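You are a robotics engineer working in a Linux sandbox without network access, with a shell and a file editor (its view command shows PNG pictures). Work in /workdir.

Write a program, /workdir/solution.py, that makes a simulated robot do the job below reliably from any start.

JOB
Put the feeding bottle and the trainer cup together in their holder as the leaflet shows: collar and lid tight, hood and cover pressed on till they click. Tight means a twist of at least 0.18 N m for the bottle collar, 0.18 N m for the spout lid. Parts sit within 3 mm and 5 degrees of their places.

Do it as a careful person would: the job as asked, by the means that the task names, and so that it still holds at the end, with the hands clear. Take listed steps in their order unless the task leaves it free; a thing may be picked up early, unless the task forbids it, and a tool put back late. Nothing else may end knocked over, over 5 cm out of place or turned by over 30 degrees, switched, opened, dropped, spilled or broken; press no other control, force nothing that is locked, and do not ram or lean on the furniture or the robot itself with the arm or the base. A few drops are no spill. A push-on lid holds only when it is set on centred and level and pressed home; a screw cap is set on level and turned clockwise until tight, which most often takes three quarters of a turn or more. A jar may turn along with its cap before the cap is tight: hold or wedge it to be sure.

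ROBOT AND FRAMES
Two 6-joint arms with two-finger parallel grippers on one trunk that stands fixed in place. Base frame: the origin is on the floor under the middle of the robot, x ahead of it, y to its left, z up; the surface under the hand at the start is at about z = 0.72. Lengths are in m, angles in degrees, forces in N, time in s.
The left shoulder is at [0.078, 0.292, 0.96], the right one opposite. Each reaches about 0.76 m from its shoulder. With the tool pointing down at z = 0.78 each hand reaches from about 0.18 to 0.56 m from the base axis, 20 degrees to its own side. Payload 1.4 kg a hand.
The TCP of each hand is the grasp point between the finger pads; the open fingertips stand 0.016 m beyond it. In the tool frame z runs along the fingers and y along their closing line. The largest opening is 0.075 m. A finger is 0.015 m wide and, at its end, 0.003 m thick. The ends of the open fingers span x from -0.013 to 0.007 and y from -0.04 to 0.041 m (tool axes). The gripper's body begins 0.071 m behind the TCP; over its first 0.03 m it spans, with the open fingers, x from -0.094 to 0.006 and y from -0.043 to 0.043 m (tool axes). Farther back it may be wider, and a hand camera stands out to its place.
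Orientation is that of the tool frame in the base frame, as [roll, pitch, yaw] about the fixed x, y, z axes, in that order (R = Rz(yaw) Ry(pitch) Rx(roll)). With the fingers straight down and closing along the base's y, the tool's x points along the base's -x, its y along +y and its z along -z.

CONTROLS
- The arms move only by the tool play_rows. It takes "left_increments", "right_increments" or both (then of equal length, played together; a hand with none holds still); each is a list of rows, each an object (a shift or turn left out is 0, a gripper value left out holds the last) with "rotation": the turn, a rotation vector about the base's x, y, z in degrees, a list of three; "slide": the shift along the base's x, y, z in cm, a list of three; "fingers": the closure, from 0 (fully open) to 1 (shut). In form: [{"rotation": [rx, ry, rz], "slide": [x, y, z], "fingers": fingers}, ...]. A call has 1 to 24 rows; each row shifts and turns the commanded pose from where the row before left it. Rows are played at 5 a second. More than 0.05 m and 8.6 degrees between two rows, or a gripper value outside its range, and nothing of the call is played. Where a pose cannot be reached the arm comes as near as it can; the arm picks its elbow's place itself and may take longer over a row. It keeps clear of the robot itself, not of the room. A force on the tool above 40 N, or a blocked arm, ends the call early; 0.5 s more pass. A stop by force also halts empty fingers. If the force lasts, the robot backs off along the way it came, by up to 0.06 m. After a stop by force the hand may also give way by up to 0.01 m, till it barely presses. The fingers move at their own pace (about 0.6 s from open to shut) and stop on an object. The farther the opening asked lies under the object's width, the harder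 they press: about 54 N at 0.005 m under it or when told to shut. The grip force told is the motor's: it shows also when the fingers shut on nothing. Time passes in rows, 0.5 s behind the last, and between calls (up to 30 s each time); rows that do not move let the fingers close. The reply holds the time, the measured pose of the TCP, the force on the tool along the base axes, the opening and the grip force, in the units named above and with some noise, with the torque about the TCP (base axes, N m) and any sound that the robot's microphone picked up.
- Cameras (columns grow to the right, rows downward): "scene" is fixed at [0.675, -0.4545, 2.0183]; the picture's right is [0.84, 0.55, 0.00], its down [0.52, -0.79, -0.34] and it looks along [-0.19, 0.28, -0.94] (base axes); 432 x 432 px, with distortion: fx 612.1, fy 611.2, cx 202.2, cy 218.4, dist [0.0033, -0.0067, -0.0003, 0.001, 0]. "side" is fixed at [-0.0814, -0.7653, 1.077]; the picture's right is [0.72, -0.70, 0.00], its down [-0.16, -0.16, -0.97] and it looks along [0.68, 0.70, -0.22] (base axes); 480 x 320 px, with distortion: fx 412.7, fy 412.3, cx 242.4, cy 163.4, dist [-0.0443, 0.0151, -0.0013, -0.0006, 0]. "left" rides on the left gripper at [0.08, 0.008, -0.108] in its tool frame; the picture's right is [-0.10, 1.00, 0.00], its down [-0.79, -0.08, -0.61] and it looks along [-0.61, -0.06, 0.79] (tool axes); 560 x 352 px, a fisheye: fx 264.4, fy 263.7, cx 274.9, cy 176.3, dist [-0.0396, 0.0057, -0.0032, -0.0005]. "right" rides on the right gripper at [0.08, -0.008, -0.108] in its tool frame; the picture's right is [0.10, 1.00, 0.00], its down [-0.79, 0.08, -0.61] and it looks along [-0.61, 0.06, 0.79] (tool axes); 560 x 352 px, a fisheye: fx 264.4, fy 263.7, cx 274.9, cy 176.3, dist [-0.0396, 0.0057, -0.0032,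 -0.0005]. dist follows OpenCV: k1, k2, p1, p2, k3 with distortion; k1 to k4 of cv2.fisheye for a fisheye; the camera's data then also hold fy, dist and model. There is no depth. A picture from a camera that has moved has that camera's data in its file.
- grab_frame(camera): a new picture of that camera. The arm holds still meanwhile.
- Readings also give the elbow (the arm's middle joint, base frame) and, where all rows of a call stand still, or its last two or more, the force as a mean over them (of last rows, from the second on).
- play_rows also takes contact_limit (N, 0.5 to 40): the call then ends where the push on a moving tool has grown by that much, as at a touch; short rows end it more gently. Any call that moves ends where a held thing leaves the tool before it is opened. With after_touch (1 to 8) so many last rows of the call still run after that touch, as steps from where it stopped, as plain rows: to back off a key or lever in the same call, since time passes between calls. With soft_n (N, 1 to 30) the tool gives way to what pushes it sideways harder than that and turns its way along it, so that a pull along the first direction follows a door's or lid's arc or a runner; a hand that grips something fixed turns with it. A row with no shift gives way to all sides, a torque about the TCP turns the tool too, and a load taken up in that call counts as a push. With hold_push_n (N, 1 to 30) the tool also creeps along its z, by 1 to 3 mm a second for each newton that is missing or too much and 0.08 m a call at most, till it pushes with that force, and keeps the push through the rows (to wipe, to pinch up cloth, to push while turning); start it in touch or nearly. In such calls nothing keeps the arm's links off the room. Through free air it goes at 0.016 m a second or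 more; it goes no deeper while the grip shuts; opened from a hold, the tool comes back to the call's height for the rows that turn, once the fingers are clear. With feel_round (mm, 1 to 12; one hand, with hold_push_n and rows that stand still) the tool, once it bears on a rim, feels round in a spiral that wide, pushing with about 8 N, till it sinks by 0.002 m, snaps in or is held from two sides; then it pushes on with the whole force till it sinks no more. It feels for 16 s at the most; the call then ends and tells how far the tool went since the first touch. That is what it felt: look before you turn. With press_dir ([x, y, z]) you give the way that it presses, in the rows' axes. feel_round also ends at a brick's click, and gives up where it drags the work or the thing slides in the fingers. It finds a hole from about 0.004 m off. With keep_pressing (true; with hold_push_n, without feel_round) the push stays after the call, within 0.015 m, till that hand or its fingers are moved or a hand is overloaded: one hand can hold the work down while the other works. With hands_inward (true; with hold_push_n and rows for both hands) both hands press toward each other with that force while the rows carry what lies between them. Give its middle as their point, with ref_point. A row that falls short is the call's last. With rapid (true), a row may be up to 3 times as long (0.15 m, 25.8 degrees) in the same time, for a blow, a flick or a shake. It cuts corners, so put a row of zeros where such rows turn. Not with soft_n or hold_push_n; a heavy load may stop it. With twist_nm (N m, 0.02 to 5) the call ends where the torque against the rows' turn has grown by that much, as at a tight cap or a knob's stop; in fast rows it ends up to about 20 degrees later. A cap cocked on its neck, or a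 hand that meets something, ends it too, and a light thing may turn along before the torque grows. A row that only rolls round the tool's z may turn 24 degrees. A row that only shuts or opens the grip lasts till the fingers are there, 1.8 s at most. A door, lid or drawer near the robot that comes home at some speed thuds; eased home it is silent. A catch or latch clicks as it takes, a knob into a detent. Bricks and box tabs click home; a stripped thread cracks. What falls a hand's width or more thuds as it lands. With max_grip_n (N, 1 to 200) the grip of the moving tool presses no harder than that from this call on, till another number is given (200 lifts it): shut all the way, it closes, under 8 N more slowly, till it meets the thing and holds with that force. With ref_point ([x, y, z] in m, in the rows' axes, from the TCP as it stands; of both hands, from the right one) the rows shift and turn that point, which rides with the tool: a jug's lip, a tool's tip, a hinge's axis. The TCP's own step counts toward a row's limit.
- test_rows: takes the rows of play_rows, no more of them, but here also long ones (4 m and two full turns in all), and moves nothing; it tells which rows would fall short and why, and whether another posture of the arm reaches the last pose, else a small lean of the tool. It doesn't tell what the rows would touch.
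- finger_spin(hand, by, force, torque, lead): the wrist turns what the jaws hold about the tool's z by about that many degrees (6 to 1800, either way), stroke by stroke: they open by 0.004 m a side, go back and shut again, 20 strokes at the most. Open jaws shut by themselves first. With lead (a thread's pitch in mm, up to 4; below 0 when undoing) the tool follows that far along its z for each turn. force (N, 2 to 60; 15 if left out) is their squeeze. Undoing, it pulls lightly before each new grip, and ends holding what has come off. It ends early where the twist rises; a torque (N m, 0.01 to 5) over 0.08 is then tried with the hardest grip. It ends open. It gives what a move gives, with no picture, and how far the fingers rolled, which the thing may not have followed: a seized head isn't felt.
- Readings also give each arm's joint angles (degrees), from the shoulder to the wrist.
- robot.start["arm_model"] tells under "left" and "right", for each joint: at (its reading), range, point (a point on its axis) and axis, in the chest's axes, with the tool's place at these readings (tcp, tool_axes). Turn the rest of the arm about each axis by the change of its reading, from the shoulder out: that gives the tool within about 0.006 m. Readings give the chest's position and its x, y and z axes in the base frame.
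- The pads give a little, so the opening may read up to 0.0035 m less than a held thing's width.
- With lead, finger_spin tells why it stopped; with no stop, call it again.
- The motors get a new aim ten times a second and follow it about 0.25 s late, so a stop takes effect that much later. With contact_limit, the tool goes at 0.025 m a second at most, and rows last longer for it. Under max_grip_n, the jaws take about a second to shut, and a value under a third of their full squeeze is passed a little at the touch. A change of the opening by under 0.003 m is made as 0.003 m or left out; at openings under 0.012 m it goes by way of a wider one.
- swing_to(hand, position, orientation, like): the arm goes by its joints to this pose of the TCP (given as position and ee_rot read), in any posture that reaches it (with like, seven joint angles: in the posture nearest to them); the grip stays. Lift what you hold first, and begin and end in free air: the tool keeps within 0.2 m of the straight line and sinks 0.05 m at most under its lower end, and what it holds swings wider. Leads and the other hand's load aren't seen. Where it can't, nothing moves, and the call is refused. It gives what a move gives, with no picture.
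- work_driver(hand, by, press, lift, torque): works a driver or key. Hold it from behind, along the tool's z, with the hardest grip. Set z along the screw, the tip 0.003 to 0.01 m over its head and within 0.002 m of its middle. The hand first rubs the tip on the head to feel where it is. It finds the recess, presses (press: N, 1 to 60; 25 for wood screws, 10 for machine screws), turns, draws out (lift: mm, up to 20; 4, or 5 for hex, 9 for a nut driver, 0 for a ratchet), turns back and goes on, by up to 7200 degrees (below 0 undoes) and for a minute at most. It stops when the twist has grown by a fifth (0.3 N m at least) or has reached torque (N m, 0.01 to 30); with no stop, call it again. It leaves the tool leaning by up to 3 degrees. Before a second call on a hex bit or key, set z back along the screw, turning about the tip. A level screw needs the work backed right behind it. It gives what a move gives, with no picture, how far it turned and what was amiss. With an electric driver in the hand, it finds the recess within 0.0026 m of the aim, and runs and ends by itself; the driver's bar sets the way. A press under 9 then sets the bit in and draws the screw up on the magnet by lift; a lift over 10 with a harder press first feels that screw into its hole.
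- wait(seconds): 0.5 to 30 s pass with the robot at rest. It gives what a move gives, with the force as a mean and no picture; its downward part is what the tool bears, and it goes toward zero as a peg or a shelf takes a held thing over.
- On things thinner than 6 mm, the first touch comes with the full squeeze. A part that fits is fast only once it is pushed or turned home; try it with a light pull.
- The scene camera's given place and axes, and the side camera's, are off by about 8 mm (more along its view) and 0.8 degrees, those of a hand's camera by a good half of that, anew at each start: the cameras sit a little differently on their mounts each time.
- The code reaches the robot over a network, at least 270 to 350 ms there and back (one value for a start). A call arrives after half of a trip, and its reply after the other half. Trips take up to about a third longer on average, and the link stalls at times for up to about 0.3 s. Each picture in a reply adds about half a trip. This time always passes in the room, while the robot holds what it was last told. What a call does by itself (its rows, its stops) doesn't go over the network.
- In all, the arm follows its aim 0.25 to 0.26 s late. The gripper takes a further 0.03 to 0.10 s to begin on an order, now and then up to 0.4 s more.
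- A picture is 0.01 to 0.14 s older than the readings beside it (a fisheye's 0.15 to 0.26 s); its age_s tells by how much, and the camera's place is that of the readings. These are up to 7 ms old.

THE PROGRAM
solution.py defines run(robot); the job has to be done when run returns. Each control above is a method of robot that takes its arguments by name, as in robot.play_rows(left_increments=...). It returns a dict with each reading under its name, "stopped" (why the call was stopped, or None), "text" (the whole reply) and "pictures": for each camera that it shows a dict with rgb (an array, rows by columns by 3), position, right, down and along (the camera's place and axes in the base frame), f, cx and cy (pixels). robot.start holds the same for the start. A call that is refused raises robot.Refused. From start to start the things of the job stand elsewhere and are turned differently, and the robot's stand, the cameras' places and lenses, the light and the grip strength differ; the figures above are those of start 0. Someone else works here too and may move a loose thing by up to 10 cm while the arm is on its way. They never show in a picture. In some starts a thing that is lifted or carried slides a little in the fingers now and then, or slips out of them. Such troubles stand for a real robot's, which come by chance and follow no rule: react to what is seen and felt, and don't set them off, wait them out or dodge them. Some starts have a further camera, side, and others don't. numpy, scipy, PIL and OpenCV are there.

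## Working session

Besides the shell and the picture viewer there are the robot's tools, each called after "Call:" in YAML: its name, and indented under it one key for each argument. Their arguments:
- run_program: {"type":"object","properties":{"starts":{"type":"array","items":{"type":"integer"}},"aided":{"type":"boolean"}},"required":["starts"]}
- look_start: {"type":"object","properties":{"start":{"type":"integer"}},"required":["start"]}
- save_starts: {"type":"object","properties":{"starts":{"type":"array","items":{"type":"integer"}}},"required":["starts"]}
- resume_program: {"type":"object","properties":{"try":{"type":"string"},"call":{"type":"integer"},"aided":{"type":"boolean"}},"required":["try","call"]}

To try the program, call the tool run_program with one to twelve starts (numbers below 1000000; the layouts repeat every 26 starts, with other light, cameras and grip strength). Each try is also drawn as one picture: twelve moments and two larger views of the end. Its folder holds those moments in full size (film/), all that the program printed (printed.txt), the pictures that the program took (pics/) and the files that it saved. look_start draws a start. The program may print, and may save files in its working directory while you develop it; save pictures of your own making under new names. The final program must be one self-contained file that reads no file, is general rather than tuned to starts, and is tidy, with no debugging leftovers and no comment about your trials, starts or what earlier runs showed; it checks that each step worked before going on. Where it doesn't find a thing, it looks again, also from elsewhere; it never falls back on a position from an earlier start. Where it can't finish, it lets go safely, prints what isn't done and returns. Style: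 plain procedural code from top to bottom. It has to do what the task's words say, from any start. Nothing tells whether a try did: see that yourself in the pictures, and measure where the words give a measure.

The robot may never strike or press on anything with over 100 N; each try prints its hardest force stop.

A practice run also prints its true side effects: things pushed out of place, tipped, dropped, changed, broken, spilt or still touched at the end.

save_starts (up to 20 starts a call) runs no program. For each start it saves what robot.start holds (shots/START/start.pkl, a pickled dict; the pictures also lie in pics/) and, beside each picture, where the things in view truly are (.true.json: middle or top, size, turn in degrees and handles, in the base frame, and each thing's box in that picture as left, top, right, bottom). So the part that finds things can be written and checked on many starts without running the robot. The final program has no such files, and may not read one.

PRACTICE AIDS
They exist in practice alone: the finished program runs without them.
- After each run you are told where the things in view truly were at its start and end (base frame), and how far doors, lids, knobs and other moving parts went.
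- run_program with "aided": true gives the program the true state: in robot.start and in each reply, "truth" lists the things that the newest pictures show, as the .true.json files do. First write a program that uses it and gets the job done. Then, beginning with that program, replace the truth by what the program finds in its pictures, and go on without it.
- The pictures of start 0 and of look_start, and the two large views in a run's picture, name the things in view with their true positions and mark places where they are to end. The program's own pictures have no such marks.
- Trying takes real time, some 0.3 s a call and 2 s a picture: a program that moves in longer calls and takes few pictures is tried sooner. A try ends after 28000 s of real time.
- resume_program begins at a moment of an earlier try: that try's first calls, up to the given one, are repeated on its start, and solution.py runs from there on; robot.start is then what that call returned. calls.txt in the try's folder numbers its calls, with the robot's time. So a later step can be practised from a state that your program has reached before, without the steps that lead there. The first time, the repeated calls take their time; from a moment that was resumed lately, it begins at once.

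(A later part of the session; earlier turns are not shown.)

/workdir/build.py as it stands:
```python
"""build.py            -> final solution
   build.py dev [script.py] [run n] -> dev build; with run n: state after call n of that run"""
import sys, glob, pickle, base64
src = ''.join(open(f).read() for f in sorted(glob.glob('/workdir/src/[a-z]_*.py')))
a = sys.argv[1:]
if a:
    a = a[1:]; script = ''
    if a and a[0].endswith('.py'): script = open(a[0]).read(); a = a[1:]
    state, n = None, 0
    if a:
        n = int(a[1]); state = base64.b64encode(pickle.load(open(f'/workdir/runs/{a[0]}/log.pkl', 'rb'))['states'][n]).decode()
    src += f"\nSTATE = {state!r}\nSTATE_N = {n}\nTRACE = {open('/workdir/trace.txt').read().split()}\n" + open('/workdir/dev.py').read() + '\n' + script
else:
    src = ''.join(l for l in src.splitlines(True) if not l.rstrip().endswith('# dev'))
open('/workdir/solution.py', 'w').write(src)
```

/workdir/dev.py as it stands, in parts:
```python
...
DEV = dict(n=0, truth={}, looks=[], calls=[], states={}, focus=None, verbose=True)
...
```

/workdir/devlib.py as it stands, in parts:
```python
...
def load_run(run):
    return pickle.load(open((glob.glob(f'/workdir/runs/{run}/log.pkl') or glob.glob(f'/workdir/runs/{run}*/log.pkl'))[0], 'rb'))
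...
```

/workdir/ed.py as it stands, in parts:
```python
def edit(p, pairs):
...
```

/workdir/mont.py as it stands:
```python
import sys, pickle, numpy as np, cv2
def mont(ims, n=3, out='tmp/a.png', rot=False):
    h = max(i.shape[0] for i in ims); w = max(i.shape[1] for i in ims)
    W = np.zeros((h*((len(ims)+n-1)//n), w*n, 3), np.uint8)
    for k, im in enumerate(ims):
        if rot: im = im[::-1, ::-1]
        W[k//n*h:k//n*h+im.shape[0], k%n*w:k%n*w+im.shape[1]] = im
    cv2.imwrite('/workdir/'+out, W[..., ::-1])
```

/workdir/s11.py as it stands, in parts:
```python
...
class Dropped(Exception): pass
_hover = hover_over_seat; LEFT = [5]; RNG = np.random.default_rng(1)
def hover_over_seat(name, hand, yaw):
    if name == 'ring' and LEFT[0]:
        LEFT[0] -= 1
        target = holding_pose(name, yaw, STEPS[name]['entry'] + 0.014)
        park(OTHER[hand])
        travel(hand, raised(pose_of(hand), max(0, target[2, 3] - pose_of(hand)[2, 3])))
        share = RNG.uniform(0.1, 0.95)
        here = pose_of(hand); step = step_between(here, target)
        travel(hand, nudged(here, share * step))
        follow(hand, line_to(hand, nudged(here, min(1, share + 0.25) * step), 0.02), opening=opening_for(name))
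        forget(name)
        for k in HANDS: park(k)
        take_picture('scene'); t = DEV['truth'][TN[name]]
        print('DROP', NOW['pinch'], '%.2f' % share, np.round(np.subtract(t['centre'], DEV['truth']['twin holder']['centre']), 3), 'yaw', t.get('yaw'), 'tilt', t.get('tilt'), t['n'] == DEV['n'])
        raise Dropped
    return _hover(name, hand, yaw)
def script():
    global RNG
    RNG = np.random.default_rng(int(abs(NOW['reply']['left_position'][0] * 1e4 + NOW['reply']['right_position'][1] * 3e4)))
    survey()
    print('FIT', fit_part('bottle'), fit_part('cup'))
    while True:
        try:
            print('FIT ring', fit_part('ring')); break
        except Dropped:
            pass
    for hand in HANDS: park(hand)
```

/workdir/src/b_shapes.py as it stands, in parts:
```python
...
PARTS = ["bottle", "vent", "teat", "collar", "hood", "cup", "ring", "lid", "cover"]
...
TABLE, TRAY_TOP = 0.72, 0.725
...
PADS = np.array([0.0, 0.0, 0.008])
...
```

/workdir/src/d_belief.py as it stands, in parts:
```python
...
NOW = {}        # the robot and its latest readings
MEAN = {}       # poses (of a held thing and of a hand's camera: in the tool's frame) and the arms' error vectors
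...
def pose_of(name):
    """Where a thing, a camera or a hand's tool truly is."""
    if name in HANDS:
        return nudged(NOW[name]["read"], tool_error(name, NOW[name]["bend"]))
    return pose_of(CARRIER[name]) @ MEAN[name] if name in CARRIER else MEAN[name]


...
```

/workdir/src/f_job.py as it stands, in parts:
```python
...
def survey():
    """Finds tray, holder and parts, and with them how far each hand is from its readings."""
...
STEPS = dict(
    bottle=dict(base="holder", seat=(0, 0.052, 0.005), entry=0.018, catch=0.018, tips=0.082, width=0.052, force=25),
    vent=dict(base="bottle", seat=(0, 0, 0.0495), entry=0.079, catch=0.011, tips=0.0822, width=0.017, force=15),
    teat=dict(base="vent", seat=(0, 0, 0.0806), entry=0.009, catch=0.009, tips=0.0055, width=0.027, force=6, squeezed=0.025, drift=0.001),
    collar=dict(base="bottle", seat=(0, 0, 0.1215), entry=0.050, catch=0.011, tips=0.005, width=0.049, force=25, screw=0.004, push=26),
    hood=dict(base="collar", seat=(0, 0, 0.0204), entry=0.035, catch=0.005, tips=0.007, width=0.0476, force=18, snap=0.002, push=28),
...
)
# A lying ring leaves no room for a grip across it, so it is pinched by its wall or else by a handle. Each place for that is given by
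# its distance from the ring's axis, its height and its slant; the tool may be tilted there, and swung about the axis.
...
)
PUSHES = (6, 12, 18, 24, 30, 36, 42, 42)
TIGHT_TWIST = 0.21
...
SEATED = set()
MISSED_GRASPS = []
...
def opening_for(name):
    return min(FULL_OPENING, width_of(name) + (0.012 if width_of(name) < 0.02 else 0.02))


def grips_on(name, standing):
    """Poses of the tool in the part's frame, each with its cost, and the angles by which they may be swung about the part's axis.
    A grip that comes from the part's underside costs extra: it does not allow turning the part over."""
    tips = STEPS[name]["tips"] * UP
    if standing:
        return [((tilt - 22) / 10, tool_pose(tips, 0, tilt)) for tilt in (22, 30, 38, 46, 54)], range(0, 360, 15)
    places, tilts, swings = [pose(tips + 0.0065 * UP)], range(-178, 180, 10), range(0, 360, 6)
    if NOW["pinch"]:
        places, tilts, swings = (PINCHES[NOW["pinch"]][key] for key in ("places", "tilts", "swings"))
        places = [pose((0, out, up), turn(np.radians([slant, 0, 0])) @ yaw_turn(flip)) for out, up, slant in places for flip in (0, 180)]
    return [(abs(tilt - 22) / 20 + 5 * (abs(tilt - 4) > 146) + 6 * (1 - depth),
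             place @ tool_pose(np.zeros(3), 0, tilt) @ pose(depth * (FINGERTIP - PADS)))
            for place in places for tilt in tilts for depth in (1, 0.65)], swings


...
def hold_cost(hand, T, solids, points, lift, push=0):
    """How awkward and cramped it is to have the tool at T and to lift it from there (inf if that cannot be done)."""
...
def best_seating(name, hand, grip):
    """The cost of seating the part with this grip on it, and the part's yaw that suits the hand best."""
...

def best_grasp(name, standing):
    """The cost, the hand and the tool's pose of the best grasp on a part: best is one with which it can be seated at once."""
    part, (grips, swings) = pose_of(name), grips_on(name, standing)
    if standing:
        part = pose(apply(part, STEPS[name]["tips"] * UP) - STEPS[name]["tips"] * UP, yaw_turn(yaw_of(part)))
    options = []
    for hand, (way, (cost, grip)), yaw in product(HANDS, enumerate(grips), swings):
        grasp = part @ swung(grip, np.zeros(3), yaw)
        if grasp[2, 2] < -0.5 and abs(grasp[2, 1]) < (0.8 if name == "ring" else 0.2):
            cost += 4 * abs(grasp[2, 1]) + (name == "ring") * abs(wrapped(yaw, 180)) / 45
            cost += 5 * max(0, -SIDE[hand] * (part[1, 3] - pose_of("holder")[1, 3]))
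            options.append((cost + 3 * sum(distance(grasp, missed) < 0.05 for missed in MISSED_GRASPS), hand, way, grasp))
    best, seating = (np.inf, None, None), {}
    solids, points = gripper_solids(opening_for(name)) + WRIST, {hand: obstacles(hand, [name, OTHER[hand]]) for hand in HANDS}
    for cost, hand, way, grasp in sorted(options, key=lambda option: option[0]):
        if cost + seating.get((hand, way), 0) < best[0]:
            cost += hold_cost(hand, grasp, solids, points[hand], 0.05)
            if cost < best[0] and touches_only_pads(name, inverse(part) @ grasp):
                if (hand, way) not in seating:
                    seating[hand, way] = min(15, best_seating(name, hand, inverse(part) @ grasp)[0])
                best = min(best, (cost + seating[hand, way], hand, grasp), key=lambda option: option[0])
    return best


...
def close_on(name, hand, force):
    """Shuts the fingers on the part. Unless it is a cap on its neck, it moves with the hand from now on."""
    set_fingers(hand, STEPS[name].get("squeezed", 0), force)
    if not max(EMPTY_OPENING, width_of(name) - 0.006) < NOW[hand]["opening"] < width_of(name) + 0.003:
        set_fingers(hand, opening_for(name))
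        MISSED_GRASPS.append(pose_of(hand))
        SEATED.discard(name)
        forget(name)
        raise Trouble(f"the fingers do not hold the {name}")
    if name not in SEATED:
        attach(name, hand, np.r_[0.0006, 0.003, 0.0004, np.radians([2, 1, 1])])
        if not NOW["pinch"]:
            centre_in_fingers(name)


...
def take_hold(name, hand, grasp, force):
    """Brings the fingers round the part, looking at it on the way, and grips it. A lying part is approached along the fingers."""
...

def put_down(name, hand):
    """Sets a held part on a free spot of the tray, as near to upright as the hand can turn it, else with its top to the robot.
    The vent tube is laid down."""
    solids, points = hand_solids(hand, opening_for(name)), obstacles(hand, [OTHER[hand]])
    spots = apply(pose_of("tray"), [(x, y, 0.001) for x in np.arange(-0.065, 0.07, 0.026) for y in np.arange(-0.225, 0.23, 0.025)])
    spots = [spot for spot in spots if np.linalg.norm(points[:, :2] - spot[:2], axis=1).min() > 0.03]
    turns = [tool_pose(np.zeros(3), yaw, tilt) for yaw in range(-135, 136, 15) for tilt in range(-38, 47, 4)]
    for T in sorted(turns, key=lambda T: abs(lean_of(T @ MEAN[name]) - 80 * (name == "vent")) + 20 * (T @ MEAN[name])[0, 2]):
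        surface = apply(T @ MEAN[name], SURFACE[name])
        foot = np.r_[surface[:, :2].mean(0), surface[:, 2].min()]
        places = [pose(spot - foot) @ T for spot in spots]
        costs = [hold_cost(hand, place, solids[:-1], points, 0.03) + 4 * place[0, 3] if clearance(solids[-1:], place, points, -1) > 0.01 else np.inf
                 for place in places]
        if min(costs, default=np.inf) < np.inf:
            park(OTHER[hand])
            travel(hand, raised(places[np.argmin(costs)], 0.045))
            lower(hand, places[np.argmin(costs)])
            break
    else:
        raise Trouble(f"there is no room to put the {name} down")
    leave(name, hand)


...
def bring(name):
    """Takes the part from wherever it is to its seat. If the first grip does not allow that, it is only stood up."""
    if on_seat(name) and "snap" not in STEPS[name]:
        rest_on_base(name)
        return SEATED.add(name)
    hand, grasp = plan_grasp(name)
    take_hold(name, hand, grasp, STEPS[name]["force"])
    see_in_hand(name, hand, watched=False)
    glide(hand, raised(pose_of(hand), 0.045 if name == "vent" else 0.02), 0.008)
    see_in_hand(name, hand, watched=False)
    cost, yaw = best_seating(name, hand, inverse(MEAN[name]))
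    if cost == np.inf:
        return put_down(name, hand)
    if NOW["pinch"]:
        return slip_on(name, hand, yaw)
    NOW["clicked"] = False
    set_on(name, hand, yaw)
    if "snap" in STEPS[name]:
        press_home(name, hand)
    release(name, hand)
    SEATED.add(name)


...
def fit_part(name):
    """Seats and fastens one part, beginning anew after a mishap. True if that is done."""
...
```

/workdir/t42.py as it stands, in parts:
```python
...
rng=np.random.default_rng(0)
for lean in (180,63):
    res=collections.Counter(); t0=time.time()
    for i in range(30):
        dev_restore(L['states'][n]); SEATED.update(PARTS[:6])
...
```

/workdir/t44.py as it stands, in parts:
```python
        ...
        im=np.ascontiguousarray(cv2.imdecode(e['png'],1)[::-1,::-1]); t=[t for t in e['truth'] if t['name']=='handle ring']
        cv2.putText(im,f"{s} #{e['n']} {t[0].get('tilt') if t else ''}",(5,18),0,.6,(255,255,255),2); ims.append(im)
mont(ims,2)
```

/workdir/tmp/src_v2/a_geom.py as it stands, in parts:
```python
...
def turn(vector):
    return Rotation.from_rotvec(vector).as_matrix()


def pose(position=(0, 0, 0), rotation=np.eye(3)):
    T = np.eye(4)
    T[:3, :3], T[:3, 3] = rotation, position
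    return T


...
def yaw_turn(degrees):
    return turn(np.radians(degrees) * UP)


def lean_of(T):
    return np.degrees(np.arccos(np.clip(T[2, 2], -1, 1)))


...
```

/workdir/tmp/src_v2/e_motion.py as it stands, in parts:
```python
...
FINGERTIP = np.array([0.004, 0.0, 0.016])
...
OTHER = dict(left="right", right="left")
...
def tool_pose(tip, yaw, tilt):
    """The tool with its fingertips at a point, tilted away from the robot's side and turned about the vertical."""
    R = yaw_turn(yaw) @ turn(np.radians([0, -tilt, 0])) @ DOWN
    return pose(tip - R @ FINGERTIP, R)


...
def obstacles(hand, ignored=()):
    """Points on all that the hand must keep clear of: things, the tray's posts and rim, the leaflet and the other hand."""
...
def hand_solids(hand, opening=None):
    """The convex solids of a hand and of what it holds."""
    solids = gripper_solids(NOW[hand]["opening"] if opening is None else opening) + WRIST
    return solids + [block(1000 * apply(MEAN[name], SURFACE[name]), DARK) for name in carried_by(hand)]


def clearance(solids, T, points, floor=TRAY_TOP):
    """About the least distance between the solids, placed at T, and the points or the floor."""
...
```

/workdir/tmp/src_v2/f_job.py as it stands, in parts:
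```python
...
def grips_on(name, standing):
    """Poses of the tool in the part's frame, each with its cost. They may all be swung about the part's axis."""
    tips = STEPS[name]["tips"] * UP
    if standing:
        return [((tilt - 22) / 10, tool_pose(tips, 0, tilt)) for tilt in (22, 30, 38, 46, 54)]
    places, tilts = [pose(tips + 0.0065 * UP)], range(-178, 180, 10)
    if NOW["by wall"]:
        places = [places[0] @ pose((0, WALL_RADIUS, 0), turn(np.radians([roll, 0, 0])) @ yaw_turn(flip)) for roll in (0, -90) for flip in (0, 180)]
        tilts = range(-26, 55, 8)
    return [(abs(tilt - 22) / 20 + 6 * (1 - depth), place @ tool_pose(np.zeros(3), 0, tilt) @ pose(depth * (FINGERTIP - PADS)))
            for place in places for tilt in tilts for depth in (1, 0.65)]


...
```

```bash
cd /workdir && PYTHONPATH=. python3 - <<'E'
from ed import edit
edit('f_job.py', [
(("# A lying ring leaves no room", "PUSHES ="),
'''# A lying ring leaves no room for a grip across it, so it is pinched by its wall or else by a handle. A place for that is given by its
# distance from the ring's axis, its height and its slant. The tool may be turned and tilted there, and swung about the ring's axis.
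PINCHES = dict(
    wall=dict(width=0.007, places=[(0.0255, 0.0025, 0), (0.0255, 0.0025, -90)], turns=(0, 180), tilts=range(-26, 55, 8), swings=range(0, 360, 6)),
    handle=dict(width=0.0096, places=[(0.052, -0.0086, 29), (0.0545, -0.021, -5), (0.05, -0.0345, -31)], turns=range(0, 360, 30),
                tilts=range(-178, 180, 10), swings=(90, 270)),
)
'''),
(("        places, tilts, swings = (PINCHES", "    return [(abs(tilt - 22) / 20"),
'''        places, turns, tilts, swings = (PINCHES[NOW["pinch"]][key] for key in ("places", "turns", "tilts", "swings"))
        places = [pose((0, out, up), turn(np.radians([slant, 0, 0])) @ yaw_turn(angle)) for out, up, slant in places for angle in turns]
'''),
('''    spots = [spot for spot in spots if np.linalg.norm(points[:, :2] - spot[:2], axis=1).min() > 0.03]
''', '''    spots = [spot for spot in spots if np.linalg.norm(points[:, :2] - spot[:2], axis=1).min() > 0.03]
    tall = points[points[:, 2] > TRAY_TOP + 0.01]
    crowding = [40 * max(0, 0.1 - np.linalg.norm(tall[:, :2] - spot[:2], axis=1).min()) + 4 * spot[0] for spot in spots]
'''),
(("        costs = [hold_cost(hand, place, solids[:-1]", "        if min(costs, default"),
'''        costs = [hold_cost(hand, place, solids[:-1], points, 0.03) + extra if clearance(solids[-1:], place, points, -1) > 0.01 else np.inf
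                 for place, extra in zip(places, crowding)]
'''),
])
E
time python3 t46.py; python3 t42.py
```

```text
14 201 lean 154 {'ground/finger': 1001, 'awk': 1199, 'wrist': 411, 'reach': 216, 'pads': 188, 'OK': 209} ring right handle yaw 50 cost 22.6
   after 68
19 192 lean 55 {'ground/finger': 954, 'wrist': 252, 'reach': 56, 'awk': 942, 'pads': 23, 'OK': 5} ring right handle yaw -15 cost 10.9
   after 11
6 157 lean 60 {'ground/finger': 1029, 'wrist': 184, 'reach': 51, 'awk': 937, 'OK': 1, 'pads': 14} ring right handle yaw -61 cost 16.8
   after 14
0 322 lean 63 {'ground/finger': 925, 'wrist': 223, 'reach': 38, 'awk': 849, 'pads': 12, 'OK': 1} ring right handle yaw 41 cost 27.2
   after 46
6 314 lean 180 {'ground/finger': 891, 'awk': 1410, 'wrist': 635, 'reach': 356, 'OK': 54, 'pads': 26} ring right handle yaw 25 cost 23.9
   after 101
0 150 lean 175 {'ground/finger': 969, 'awk': 1136, 'wrist': 807, 'reach': 318, 'OK': 73, 'pads': 49} ring right handle yaw 36 cost 24.2
   after 101
0 190 lean 178 {'awk': 1167, 'ground/finger': 1271, 'wrist': 538, 'reach': 233, 'OK': 98, 'pads': 61} ring right handle yaw 32 cost 25.4
   after 91
Still running in the background as job /tmp/bash_jobs.1000/038d7773bc66 (pid 11777).
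real	2m37.938s
user	3m12.310s
sys	0m0.924s
```

```bash
cd /workdir && tail -5 /tmp/bash_jobs.1000/038d7773bc66/stdout; for r in 033_start1063 033_start1046 033_start1048 033_start1061 030_start66 030_start68 031_start55; do echo $r $(grep -h "== .* bring ring" runs/$r/printed.txt | head -1); done; grep -n "resume" -r *.py | head -3; sed -n 1,3p runs/033_start1063/calls.txt; sed -n 1,40p s5.py
```

```text
   after 101
0 190 lean 178 {'awk': 1167, 'ground/finger': 1271, 'wrist': 538, 'reach': 233, 'OK': 98, 'pads': 61} ring right handle yaw 32 cost 25.4
   after 91
180 {('handle', 'noflip'): 15, ('handle', 'flip'): 15} 11.2 s each
63 {('wall', 'flip'): 28, ('handle', 'flip'): 2} 7.0 s each
033_start1063 == #379 bring ring
033_start1046 == #377 bring ring
033_start1048 == #430 bring ring
033_start1061 == #413 bring ring
030_start66 == #519 bring ring
030_start68 == #402 bring ring
031_start55 == #398 bring ring
1 2.5 s play_rows
2 3.0 s grab_frame
3 7.5 s play_rows
def ring_truth():
    t = DEV['truth']['handle ring']; return t['centre'], t.get('tilt'), t.get('yaw')
def script():
    DEV['verbose'] = False
    survey(); name = 'ring'
    for lean in (0, 1.5, -1.5, 3, -3, 5, -5, 8):
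        if not locate(name): break
        if lean_of(pose_of(name)) > 25: print('LYING'); break
        hand, grasp = plan_grasp(name)
        take_hold(name, hand, grasp, 20)
        see_in_hand(name, hand, watched=False)
        glide(hand, raised(pose_of(hand), 0.02), 0.008)
        see_in_hand(name, hand, watched=False)
        spot, yaw0 = apply(pose_of('tray'), (-0.04, -0.37, 0.0385)), 30
        T = pose(spot - 0.0435 * UP, yaw_turn(yaw0)) @ pose(rotation=turn(np.radians([lean, 0, 0]))) @ pose(0.0435 * UP)
        T = min([T, T @ pose(rotation=yaw_turn(180))], key=lambda T: distance(T, pose_of(name)))
        travel(hand, raised(T, 0.012) @ inverse(MEAN[name]))
        see_in_hand(name, hand, watched=False)
        settle(hand, raised(T, 0.003) @ inverse(MEAN[name]), 0.0007)
        see_in_hand(name, hand, watched=False)
        glide(hand, raised(T, -0.001) @ inverse(MEAN[name]), 0.002)
        see_in_hand(name, hand, watched=False)
        print('LEAN', lean, 'held', ring_truth(), (inverse(pose(spot, yaw_turn(yaw0))) @ pose_of(name))[:3, 2:].T * [[57], [1000]])
        ease_off(hand); set_fingers(hand, FULL_OPENING); attach(name, None, spread(1, 1, 2, 2)); take_picture(hand); print('  open', ring_truth())
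        glide(hand, raised(pose_of(hand), 0.04), 0.01)
        for _ in range(2):
            note(NOW['robot'].wait(seconds=30)); take_picture(hand); print('  ', ring_truth())
        look(hand)
        if ring_truth()[1] > 20: break
```

```bash
cd /workdir && PYTHONPATH=. python3 - <<'E'
from ed import edit
edit('f_job.py', [
('''    """Poses of the tool in the part's frame, each with its cost, and the angles by which they may be swung about the part's axis.
    A grip that comes from the part's underside costs extra: it does not allow turning the part over."""''',
 '''    """Poses of the tool in the part's frame, each with its cost, and the angles by which they may be swung about the part's axis."""'''),
('''    return [(abs(tilt - 22) / 20 + 5 * (abs(tilt - 4) > 146) + 6 * (1 - depth),
             place @ tool_pose(np.zeros(3), 0, tilt) @ pose(depth * (FINGERTIP - PADS)))
''', '''    return [(abs(tilt - 22) / 20 + 6 * (1 - depth), place @ tool_pose(np.zeros(3), 0, tilt) @ pose(depth * (FINGERTIP - PADS)))
'''),
("def best_grasp(name", '''def detour_cost(grip):
    """The cost of putting a part down again: more if this grip leaves it upside down."""
    return 15 + 8 * all(lean_of(tool_pose(np.zeros(3), 0, tilt) @ inverse(grip)) > 105 for tilt in PUT_DOWN_TILTS)


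def best_grasp(name'''),
("min(15, best_seating(name, hand, inverse(part) @ grasp)[0])", "min(detour_cost(grips[way][1]), best_seating(name, hand, inverse(part) @ grasp)[0])"),
("for tilt in range(-38, 47, 4)]", "for tilt in PUT_DOWN_TILTS]"),
("PUSHES =", "PUT_DOWN_TILTS = range(-38, 47, 4)\nPUSHES ="),
])
E
sed -i 's/for lean in (180,63)/for lean in (180,)/; s/range(30)/range(14)/; s#/30))#/14))#' t42.py; python3 t42.py
python3 - <<'E'
s=open('/workdir/s11.py').read()
s=s.replace("""    survey()
    print('FIT', fit_part('bottle'), fit_part('cup'))
""","""    SEATED.update(PARTS[:6]); print('FIT True')
""").replace("LEFT = [5]","LEFT = [8]").replace("np.round(np.subtract(t['centre'], DEV['truth']['twin holder']['centre']), 3)","1000 * np.subtract(t['centre'], DEV['truth']['twin holder']['centre'])")
s=s.replace("int(abs(NOW['reply']['left_position'][0] * 1e4 + NOW['reply']['right_position'][1] * 3e4))","int(time.time())")
open('/workdir/s12.py','w').write(s)
E
python3 build.py dev s12.py 033_start1063 379
```

```text
180 {('handle', 'flip'): 13, ('handle', 'noflip'): 1} 11.2 s each
```

Call:
resume_program:
  try: "033_start1063"
  call: 379
  aided: true

```text
start 1063: the program ran to its end; ended at 1178 s after 165 calls; force stops 0; side effects: none; picture: runs/037_start1063/film.png
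truly, at the start (base frame, m): feeding bottle middle [0.534, 0.168, 0.789], turned -90.0 degrees; vent tube middle [0.554, 0.05, 0.77], turned -90.0 degrees; bottle teat middle [0.432, 0.165, 0.746], turned -90.0 degrees; trainer cup middle [0.538, -0.115, 0.77], turned -90.0 degrees; handle ring middle [0.522, -0.208, 0.759], turned 0.0 degrees; bottle collar middle [0.432, 0.248, 0.737], turned -90.0 degrees; bottle hood middle [0.534, 0.252, 0.747], turned -90.0 degrees; spout lid middle [0.432, -0.128, 0.749], turned -90.0 degrees; spout cover middle [0.414, -0.215, 0.742], turned -90.0 degrees; twin holder middle [0.452, 0.02, 0.736], turned -90.0 degrees; right pink door pivot pin middle [0.408, 0.699, 0.866], slid to -0.0 (shut 0.0, open 0.008); drying tray middle [0.482, 0.02, 0.752], turned -90.0 degrees; leaflet middle [0.715, -0.21, 0.853], turned -90.0 degrees; screwdriver middle [0.58, -0.469, 0.731], turned 84.0 degrees; screwdriver middle [0.618, 0.451, 0.733], turned 42.0 degrees; loose right pink cabinet door middle [0.592, 0.727, 0.855], turned 132.0 degrees
truly, at the end (base frame, m): feeding bottle middle [0.452, 0.072, 0.794], turned 19.0 degrees; vent tube middle [0.452, 0.072, 0.825], turned 44.0 degrees; bottle teat middle [0.453, 0.072, 0.882], turned -17.0 degrees; trainer cup middle [0.452, -0.032, 0.775], turned -105.0 degrees; handle ring middle [0.402, 0.145, 0.754], turned -162.0 degrees; bottle collar middle [0.452, 0.072, 0.859], turned 155.0 degrees; bottle hood middle [0.452, 0.072, 0.888], turned -73.0 degrees; spout lid middle [0.432, -0.128, 0.749], turned -90.0 degrees; spout cover middle [0.414, -0.215, 0.742], turned -90.0 degrees; screwdriver middle [0.58, -0.469, 0.731], turned 84.0 degrees; screwdriver middle [0.618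, 0.451, 0.733], turned 42.0 degrees; leaflet middle [0.715, -0.21, 0.853], turned -90.0 degrees; twin holder middle [0.452, 0.019, 0.736], turned -91.0 degrees; drying tray middle [0.482, 0.02, 0.752], turned -90.0 degrees; loose right pink cabinet door middle [0.592, 0.727, 0.855], turned 132.0 degrees
truly, parts that move: right pink door pivot pin slides from 0 (shut) to 8 (open) mm: -0 at the start, -0 to -0 on the way, -0 at the end; left orange cabinet door turns from 0 (shut) to 150 (open) degrees: 0 at the start, 0 to 0 on the way, 0 at the end; right orange cabinet door turns from 0 (shut) to 150 (open) degrees: 0 at the start, 0 to 0 on the way, 0 at the end; right orange door handle screw turns from 0 (shut) to 720 (open) degrees: 0 at the start, 0 to 0 on the way, 0 at the end; left teal door pivot pin slides from 0 (shut) to 8 (open) mm: -0 at the start, -0 to -0 on the way, -0 at the end; left pink door pivot pin slides from 0 (shut) to 8 (open) mm: -0 at the start, -0 to -0 on the way, -0 at the end; left orange door handle screw turns from 0 (shut) to 720 (open) degrees: 0 at the start, 0 to 0 on the way, 0 at the end; loose right panel upper rear barb slides from 0 (shut) to 4 (open) mm: -0 at the start, -0 to -0 on the way, -0 at the end
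```

```bash
cd /workdir && cat > dr.sh <<'E'
for r in "$@"; do echo "--- $r"; sed -n '/^FIT True/,$p' runs/$r/printed.txt | grep "^DROP\|^Trouble\|^ring\|^FIT\|^NOTE exam\|not to be\|== .* put_down\|Traceback\|Error" | sed 's/np.float64//g' | cut -c1-110 | uniq -c; done
E
bash dr.sh 037_start1063
```

```text
--- 037_start1063
      1 FIT True
      1 ring right None yaw -0 cost 2.2
      1 DROP None 0.85 [ -6. -66.  10.] yaw -2.0 tilt 73 True
      1 NOTE examine ring [((0.85), 73)]
      1 NOTE examine ring [((1.82), 73)]
      1 ring right wall yaw -82 cost 13.0
      1 DROP wall 0.80 [-115.  -86.    9.] yaw 114.0 tilt 180 True
      1 NOTE examine ring [((0.86), 180)]
      1 NOTE examine ring [((1.84), 180)]
      1 ring left handle yaw -66 cost 23.8
      1 == #456 put_down ring left
      1 NOTE examine ring [((0.85), 163), ((0.85), 164)]
      1 NOTE examine ring [((1.83), 162), ((1.83), 162)]
      1 ring left handle yaw -105 cost 23.7
      1 == #489 put_down ring left
      1 NOTE examine ring [((0.87), 175), ((0.59), 72)]
      1 NOTE examine ring [((1.86), 177)]
      1 ring left handle yaw 18 cost 23.9
      1 Trouble: the left hand was stopped: out of reach.
      1 ring left handle yaw 18 cost 23.9
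      1 Trouble: the left hand was stopped: out of reach.
      1 ring left handle yaw 18 cost 23.9
      1 Trouble: the left hand was stopped: out of reach.
      1 ring left handle yaw 18 cost 23.9
      1 Trouble: the left hand was stopped: out of reach.
      1 ring left handle yaw 18 cost 23.9
      1 Trouble: the left hand was stopped: out of reach.
      1 ring left handle yaw 18 cost 23.9
      1 Trouble: the left hand was stopped: out of reach.
      1 ring left handle yaw 18 cost 23.9
      1 Trouble: the left hand was stopped: out of reach.
      1 ring left handle yaw 18 cost 23.9
      1 Trouble: the left hand was stopped: out of reach.
      1 FIT ring False
```

```bash
cd /workdir && sed -n '/== #456 put_down/,/== .* locate/p' runs/037_start1063/printed.txt | cut -c1-200 | head -20; echo ...; sed -n '/^ring left handle yaw 18/,+16p' runs/037_start1063/printed.txt | head -24 | cut -c1-200; cat > t47.py <<'E'
from devlib import *
L=load_run('037_start1063'); ims=[]
for e in L['looks']:
    if 445<e['n']<505:
        im=np.ascontiguousarray(cv2.imdecode(e['png'],1)[::-1,::-1]); t=[t for t in e['truth'] if t['name']=='handle ring']
        cv2.putText(im,f"#{e['n']} {t[0].get('tilt') if t else ''}",(5,18),0,.6,(255,255,255),2); ims.append(im)
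print(len(ims)); mont([cv2.resize(i,None,fx=.7,fy=.7,interpolation=cv2.INTER_AREA) for i in ims[:16]],4)
for c in L['calls']:
    if 'reach' in c['reply']['text']: print(c['n'],c['reply']['text'][:400]); print(c['reply']['left_joint angles']); break
E
python3 t47.py
```

```text
== #456 put_down ring left
  #457 t810 l 9x cmd[ -1.5   2.  220.6] rot[-0.9 -0.1 -0.2] mv[  1.8  -0.1 218.7] F[ 0.1  0.6 -1.4] Tz-0.03 op9.1 g27   
  #458 t814 l 18x cmd[205.  194.8  16.8] rot[ 6.1 42.8 84.2] mv[202.4 191.8  27.2] F[-1.4 -0.2 -0.9] Tz-0.07 op9.1 g27   
  #459 t818 l 13x cmd[ -82.3    4.2 -153.1] rot[-26.4  47.9  26.3] mv[ -80.     4.  -151.7] F[-4.4 -0.6  0.5] Tz-0.03 op9.1 g27   
  #460 t819 l 1x cmd[-0.6 -1.1 -8.2] rot[ 0.1 -0.3 -0.4] mv[ 0.1 -0.8 -7.8] F[0.5 0.  1.7] Tz-0.01 op9.1 g27   
  #461 t820 l 1x cmd[-0.8  2.2 -8.1] rot[ 0.5 -0.3 -0.4] mv[-0.2  0.8 -6.6] F[-2.6 -0.5  0.8] Tz-0.02 op9.1 g27   
  #462 t821 l 1x cmd[ 0.   0.5 -7.2] rot[-0.1 -0.2  0.1] mv[ 0.3  0.5 -7.6] F[-1.3 -0.8  1.7] Tz0.05 op9.1 g27   
  #463 t822 l 1x cmd[-0.1  0.3 -6.9] rot[-0.2 -0.1  0.1] mv[-0.3  0.3 -5.9] F[-2.2 -0.5  0.8] Tz0.03 op9.1 g27   
  #464 t823 l 1x cmd[-0.2  1.1 -8.4] rot[ 0.2 -0.  -0.1] mv[-0.4  0.7 -9.6] F[ 0.9 -1.4  0.2] Tz0.06 op9.1 g27   
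  #465 t824 l 1x cmd[ 0.3  0.2 -6.6] rot[-0.2 -0.1  0.1] mv[ 0.3 -0.3 -4.2] F[-3.1 -0.1  2.8] Tz0.01 op9.1 g27   
  #466 t826 l 3x cmd[0. 0. 0.] rot[0. 0. 0.] mv[ 0.5  0.7 -0.5] F[-0.3 -0.1  1.5] Tz0.01 op22.0 g0 {'max_grip_n': 200}  
  #467 t828 l 6x cmd[ 5.5 -0.7 75.1] rot[-0.2 -1.8  0.9] mv[ 1.7  1.1 58.2] F[-0.7 -0.1 -2.1] Tz-0.02 op22.0 g0   
== #467 locate ring
...
ring left handle yaw 18 cost 23.9
== #507 take_hold ring left 20
  #508 t959 l 9x cmd[ -95.3  -35.2 -122.6] rot[ 11.9 -37.1   8.3] mv[-68.3 -39.4 -99.8] F[ 0.5 -0.9  1.2] Tz-0.06 op22.0 g0   {'left hand out of reach, approached as far as the arm can': "row 7 (row 7
Trouble: the left hand was stopped: out of reach.
== #508 let_go ring
  #509 t960 l 4x cmd[0. 0. 0.] rot[0. 0. 0.] mv[-0.1  0.1 -0.1] F[0.  0.7 1.5] Tz-0.02 op22.0 g0   
  #510 t962 r 4x cmd[-0.1  1.7  0.6] rot[-0.  -0.2  0. ] mv[ 0.1  0.7 -0.2] F[-1.1 -0.2  0.1] Tz0.00 op74.9 g0   
  #511 t967 l 21x cmd[  2.5 268.9 139.4] rot[-13.8  33.1 -50.8] mv[  0.1 267.4 131.9] F[-0.2 -1.1 -1.8] Tz0.08 op74.9 g0   
== #511 locate ring
== #511 bring ring
ring left handle yaw 18 cost 23.9
== #511 take_hold ring left 20
  #512 t988 l 23x cmd[ -29.3 -266.8 -155.6] rot[ 12.4 -48.3  46.4] mv[  -1.9 -199.6 -135.6] F[-0.1 -0.2  1.6] Tz0.02 op21.3 g0   {'left hand out of reach, approached as far as the arm can': "row 18 (r
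Trouble: the left hand was stopped: out of reach.
== #512 let_go ring
  #513 t990 l 4x cmd[0. 0. 0.] rot[0. 0. 0.] mv[ 0.   0.  -0.3] F[0.6 0.4 0.6] Tz-0.03 op21.3 g0   
  #514 t991 r 4x cmd[0.5 0.5 0. ] rot[0.  0.  0.1] mv[0.1 0.3 0. ] F[ 0.1 -0.3  0.1] Tz0.00 op74.9 g0   
ring left handle yaw 18 cost 23.9
== #517 take_hold ring left 20
  #518 t1019 l 23x cmd[ -28.2 -268.9 -154.3] rot[ 11.9 -49.   45.4] mv[  -3.2 -205.6 -136.7] F[0.4 0.1 1.3] Tz-0.02 op21.0 g0   {'left hand out of reach, approached as far as the arm can': "row 18 (ro
Trouble: the left hand was stopped: out of reach.
== #518 let_go ring
  #519 t1021 l 4x cmd[0. 0. 0.] rot[0. 0. 0.] mv[-0.1  0.1 -0.1] F[-0.4  0.1  0.6] Tz-0.01 op21.0 g0   
  #520 t1022 r 4x cmd[0.5 0.2 0.4] rot[-0. -0.  0.] mv[ 0.  -0.5  0. ] F[-0.9  0.3  0. ] Tz0.02 op74.9 g0   
14
508 time_s: 958.9
left_position: [0.3201, 0.1038, 0.8251]
left_ee_rot: [175.2, 47.4, -162.6]
left_wrist_force: [0.5, -0.9, 1.2]
left_torque: [0.0, 0.11, -0.06]
left_opening: 0.022
left_grasp_force: 0.1
left_joint angles: [53.3, 16.2, 0.0, 130.6, 19.6, 136.0, 67.0]
left_elbow: [0.1159, 0.2251, 1.2138]
left hand out of reach, approached as far as the arm can: row 7 (row 7: the arm would meet the robot's
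[53.3, 16.2, 0.0, 130.6, 19.6, 136.0, 67.0]
```

View /workdir/tmp/a.png

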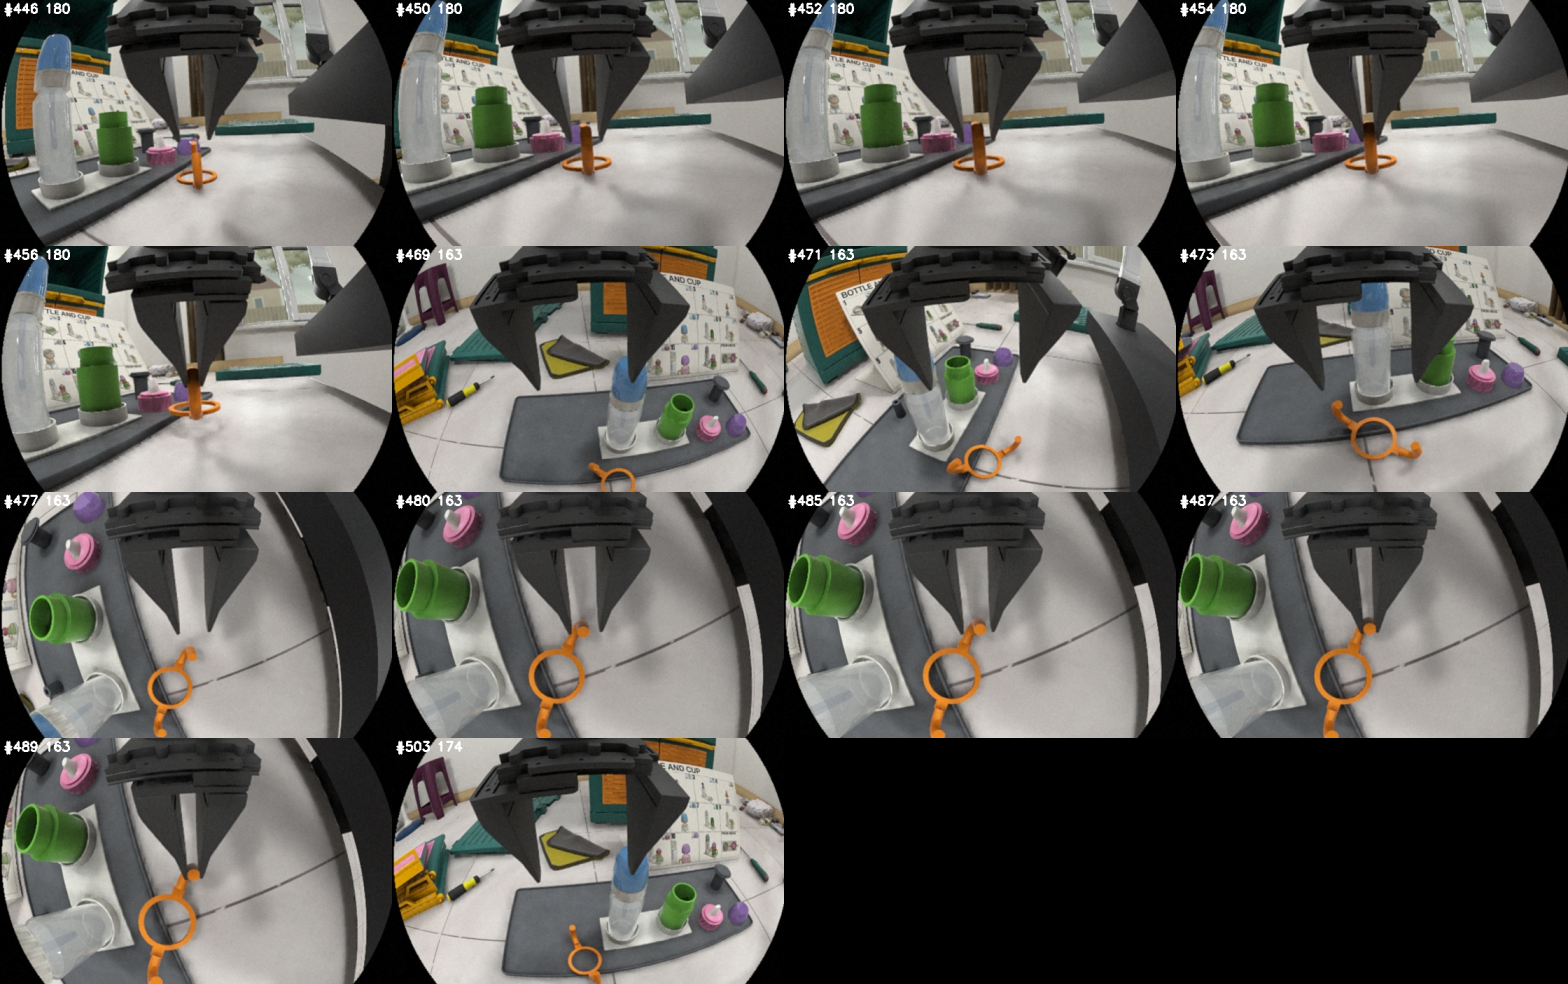

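```bash
cd /workdir && grep -m1 -o "row 7 (row 7.*" runs/037_start1063/printed.txt | cut -c1-300; grep -h -o "the arm would meet[^\"]*" runs/0[23]*/printed.txt | cut -c1-120 | sort | uniq -c | sort -rn | head -5; PYTHONPATH=. python3 - <<'E'
from ed import edit
edit('f_job.py', [
(("def detour_cost(", "def best_grasp(name"), '''def tipping(name, T):
    """How far a part in this pose is from coming to rest upright. A ring that is stood on one handle tends to fall on its top."""
    return lean_of(T) + 30 * (name == "ring") * abs(T[2, 0])


def detour_cost(name, grip):
    """The cost of putting a part down again: more if this grip leaves it upside down."""
    return 15 + 8 * all(tipping(name, tool_pose(np.zeros(3), 0, tilt) @ inverse(grip)) > 105 for tilt in PUT_DOWN_TILTS)


'''),
("detour_cost(grips[way][1])", "detour_cost(name, grips[way][1])"),
(("def put_down(", "    solids, points = hand_solids(hand, opening_for(name)), obstacles(hand, [OTHER[hand]])"),
'''def untidiness(name, T):
    """How badly a part that is put down in this pose lies for the next grasp. It should stand, else lie with its top to the robot
    and its handles across. The vent tube has to lie."""
    return abs(tipping(name, T) - 80 * (name == "vent")) + 20 * T[0, 2] + 40 * (name == "ring") * abs(T[1, 1])


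def put_down(name, hand):
    """Sets a held part on a free and roomy spot of the tray."""
'''),
('key=lambda T: abs(lean_of(T @ MEAN[name]) - 80 * (name == "vent")) + 20 * (T @ MEAN[name])[0, 2]):', 'key=lambda T: untidiness(name, T @ MEAN[name])):'),
("        MISSED_GRASPS.append(pose_of(hand))\n", ""),
("    take_hold(name, hand, grasp, STEPS[name][\"force\"])\n", "    MISSED_GRASPS.append(grasp)\n    take_hold(name, hand, grasp, STEPS[name][\"force\"])\n    MISSED_GRASPS.pop()\n"),
])
E
python3 t42.py; python3 build.py dev s12.py 033_start1063 379
```

```text
row 7 (row 7: the arm would meet the robot's body; short by 0.004 m and 2.0 degrees)"}
      2 the arm would meet the robot's body; short by 0.004 m and 1.0 degrees)
      1 the arm would meet the robot's body; short by 0.014 m and 5.0 degrees)
      1 the arm would meet the robot's body; short by 0.009 m and 1.0 degrees)
      1 the arm would meet the robot's body; short by 0.008 m and 3.0 degrees)
      1 the arm would meet the robot's body; short by 0.007 m and 3.0 degrees)
180 {('handle', 'flip'): 10, ('handle', 'noflip'): 4} 11.4 s each
```

Call:
resume_program:
  try: "033_start1063"
  call: 379
  aided: true

```text
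start 1063: the program ran to its end; ended at 1560 s after 402 calls; force stops 0; side effects: none; picture: runs/038_start1063/film.png
truly, at the start (base frame, m): feeding bottle middle [0.534, 0.168, 0.789], turned -90.0 degrees; vent tube middle [0.554, 0.05, 0.77], turned -90.0 degrees; bottle teat middle [0.432, 0.165, 0.746], turned -90.0 degrees; trainer cup middle [0.538, -0.115, 0.77], turned -90.0 degrees; handle ring middle [0.522, -0.208, 0.759], turned 0.0 degrees; bottle collar middle [0.432, 0.248, 0.737], turned -90.0 degrees; bottle hood middle [0.534, 0.252, 0.747], turned -90.0 degrees; spout lid middle [0.432, -0.128, 0.749], turned -90.0 degrees; spout cover middle [0.414, -0.215, 0.742], turned -90.0 degrees; twin holder middle [0.452, 0.02, 0.736], turned -90.0 degrees; right pink door pivot pin middle [0.408, 0.699, 0.866], slid to -0.0 (shut 0.0, open 0.008); drying tray middle [0.482, 0.02, 0.752], turned -90.0 degrees; leaflet middle [0.715, -0.21, 0.853], turned -90.0 degrees; screwdriver middle [0.58, -0.469, 0.731], turned 84.0 degrees; screwdriver middle [0.618, 0.451, 0.733], turned 42.0 degrees; loose right pink cabinet door middle [0.592, 0.727, 0.855], turned 132.0 degrees
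truly, at the end (base frame, m): feeding bottle middle [0.488, 0.1, 0.769], turned -97.0 degrees; trainer cup middle [0.452, -0.034, 0.775], turned -106.0 degrees; handle ring middle [0.448, -0.019, 0.752], turned -163.0 degrees; bottle collar middle [0.542, 0.133, 0.755], turned 114.0 degrees; bottle hood middle [0.566, 0.149, 0.748], turned -54.0 degrees; spout lid middle [0.432, -0.128, 0.749], turned -90.0 degrees; spout cover middle [0.414, -0.215, 0.742], turned -90.0 degrees; screwdriver middle [0.58, -0.469, 0.731], turned 84.0 degrees; right pink door handle screw middle [0.441, 0.683, 0.884], turned to 0.0 degrees (shut 0.0, open 720.0); right pink door pivot pin middle [0.408, 0.699, 0.866], slid to -0.0 (shut 0.0, open 0.008); screwdriver middle [0.618, 0.451, 0.733], turned 42.0 degrees; leaflet middle [0.715, -0.21, 0.853], turned -90.0 degrees; drying tray middle [0.482, 0.02, 0.752], turned -90.0 degrees; twin holder middle [0.452, 0.019, 0.736], turned -91.0 degrees; loose right pink cabinet door middle [0.592, 0.727, 0.855], turned 132.0 degrees
truly, parts that move: right pink door pivot pin slides from 0 (shut) to 8 (open) mm: -0 at the start, -0 to -0 on the way, -0 at the end; left orange cabinet door turns from 0 (shut) to 150 (open) degrees: 0 at the start, 0 to 0 on the way, 0 at the end; right orange cabinet door turns from 0 (shut) to 150 (open) degrees: 0 at the start, 0 to 0 on the way, 0 at the end; right orange door handle screw turns from 0 (shut) to 720 (open) degrees: 0 at the start, 0 to 0 on the way, 0 at the end; left teal door pivot pin slides from 0 (shut) to 8 (open) mm: -0 at the start, -0 to -0 on the way, -0 at the end; left orange door handle screw turns from 0 (shut) to 720 (open) degrees: 0 at the start, 0 to 0 on the way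, 0 at the end; left pink door pivot pin slides from 0 (shut) to 8 (open) mm: -0 at the start, -0 to -0 on the way, -0 at the end; loose left panel upper front barb slides from 0 (shut) to 4 (open) mm: -0 at the start, -0 to -0 on the way, -0 at the end
```

```bash
cd /workdir && bash dr.sh 038_start1063 | grep -v "NOTE examine ring \[(("
```

```text
--- 038_start1063
      1 FIT True
      1 ring right None yaw -0 cost 2.2
      1 DROP None 0.28 [  54. -180.    3.] yaw 5.0 tilt 60 True
      1 ring right wall yaw 5 cost 19.3
      1 == #423 put_down ring right
      1 ring right wall yaw 46 cost 8.7
      1 DROP wall 0.31 [ 66. -86.  16.] yaw 55.0 tilt 175 True
      1 ring right handle yaw 55 cost 25.4
      1 == #484 put_down ring right
      1 ring right wall yaw 4 cost 6.6
      1 DROP wall 0.81 [ 18. -61.   5.] yaw -111.0 tilt 64 True
      1 ring right wall yaw 2 cost 8.3
      1 DROP wall 0.23 [  5. -62.  19.] yaw -123.0 tilt 82 True
      1 ring left handle yaw -59 cost 25.3
      1 == #592 put_down ring left
      1 ring left wall yaw 25 cost 5.4
      1 Trouble: the left hand does not get to its place.
      1 == #637 put_down ring left
      1 ring right wall yaw 129 cost 6.5
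      1 DROP wall 0.90 [ -4. -38.  16.] yaw -163.0 tilt 75 True
     14 NOTE examine ring []
      1 The ring is not to be found.
      1 FIT ring False
```

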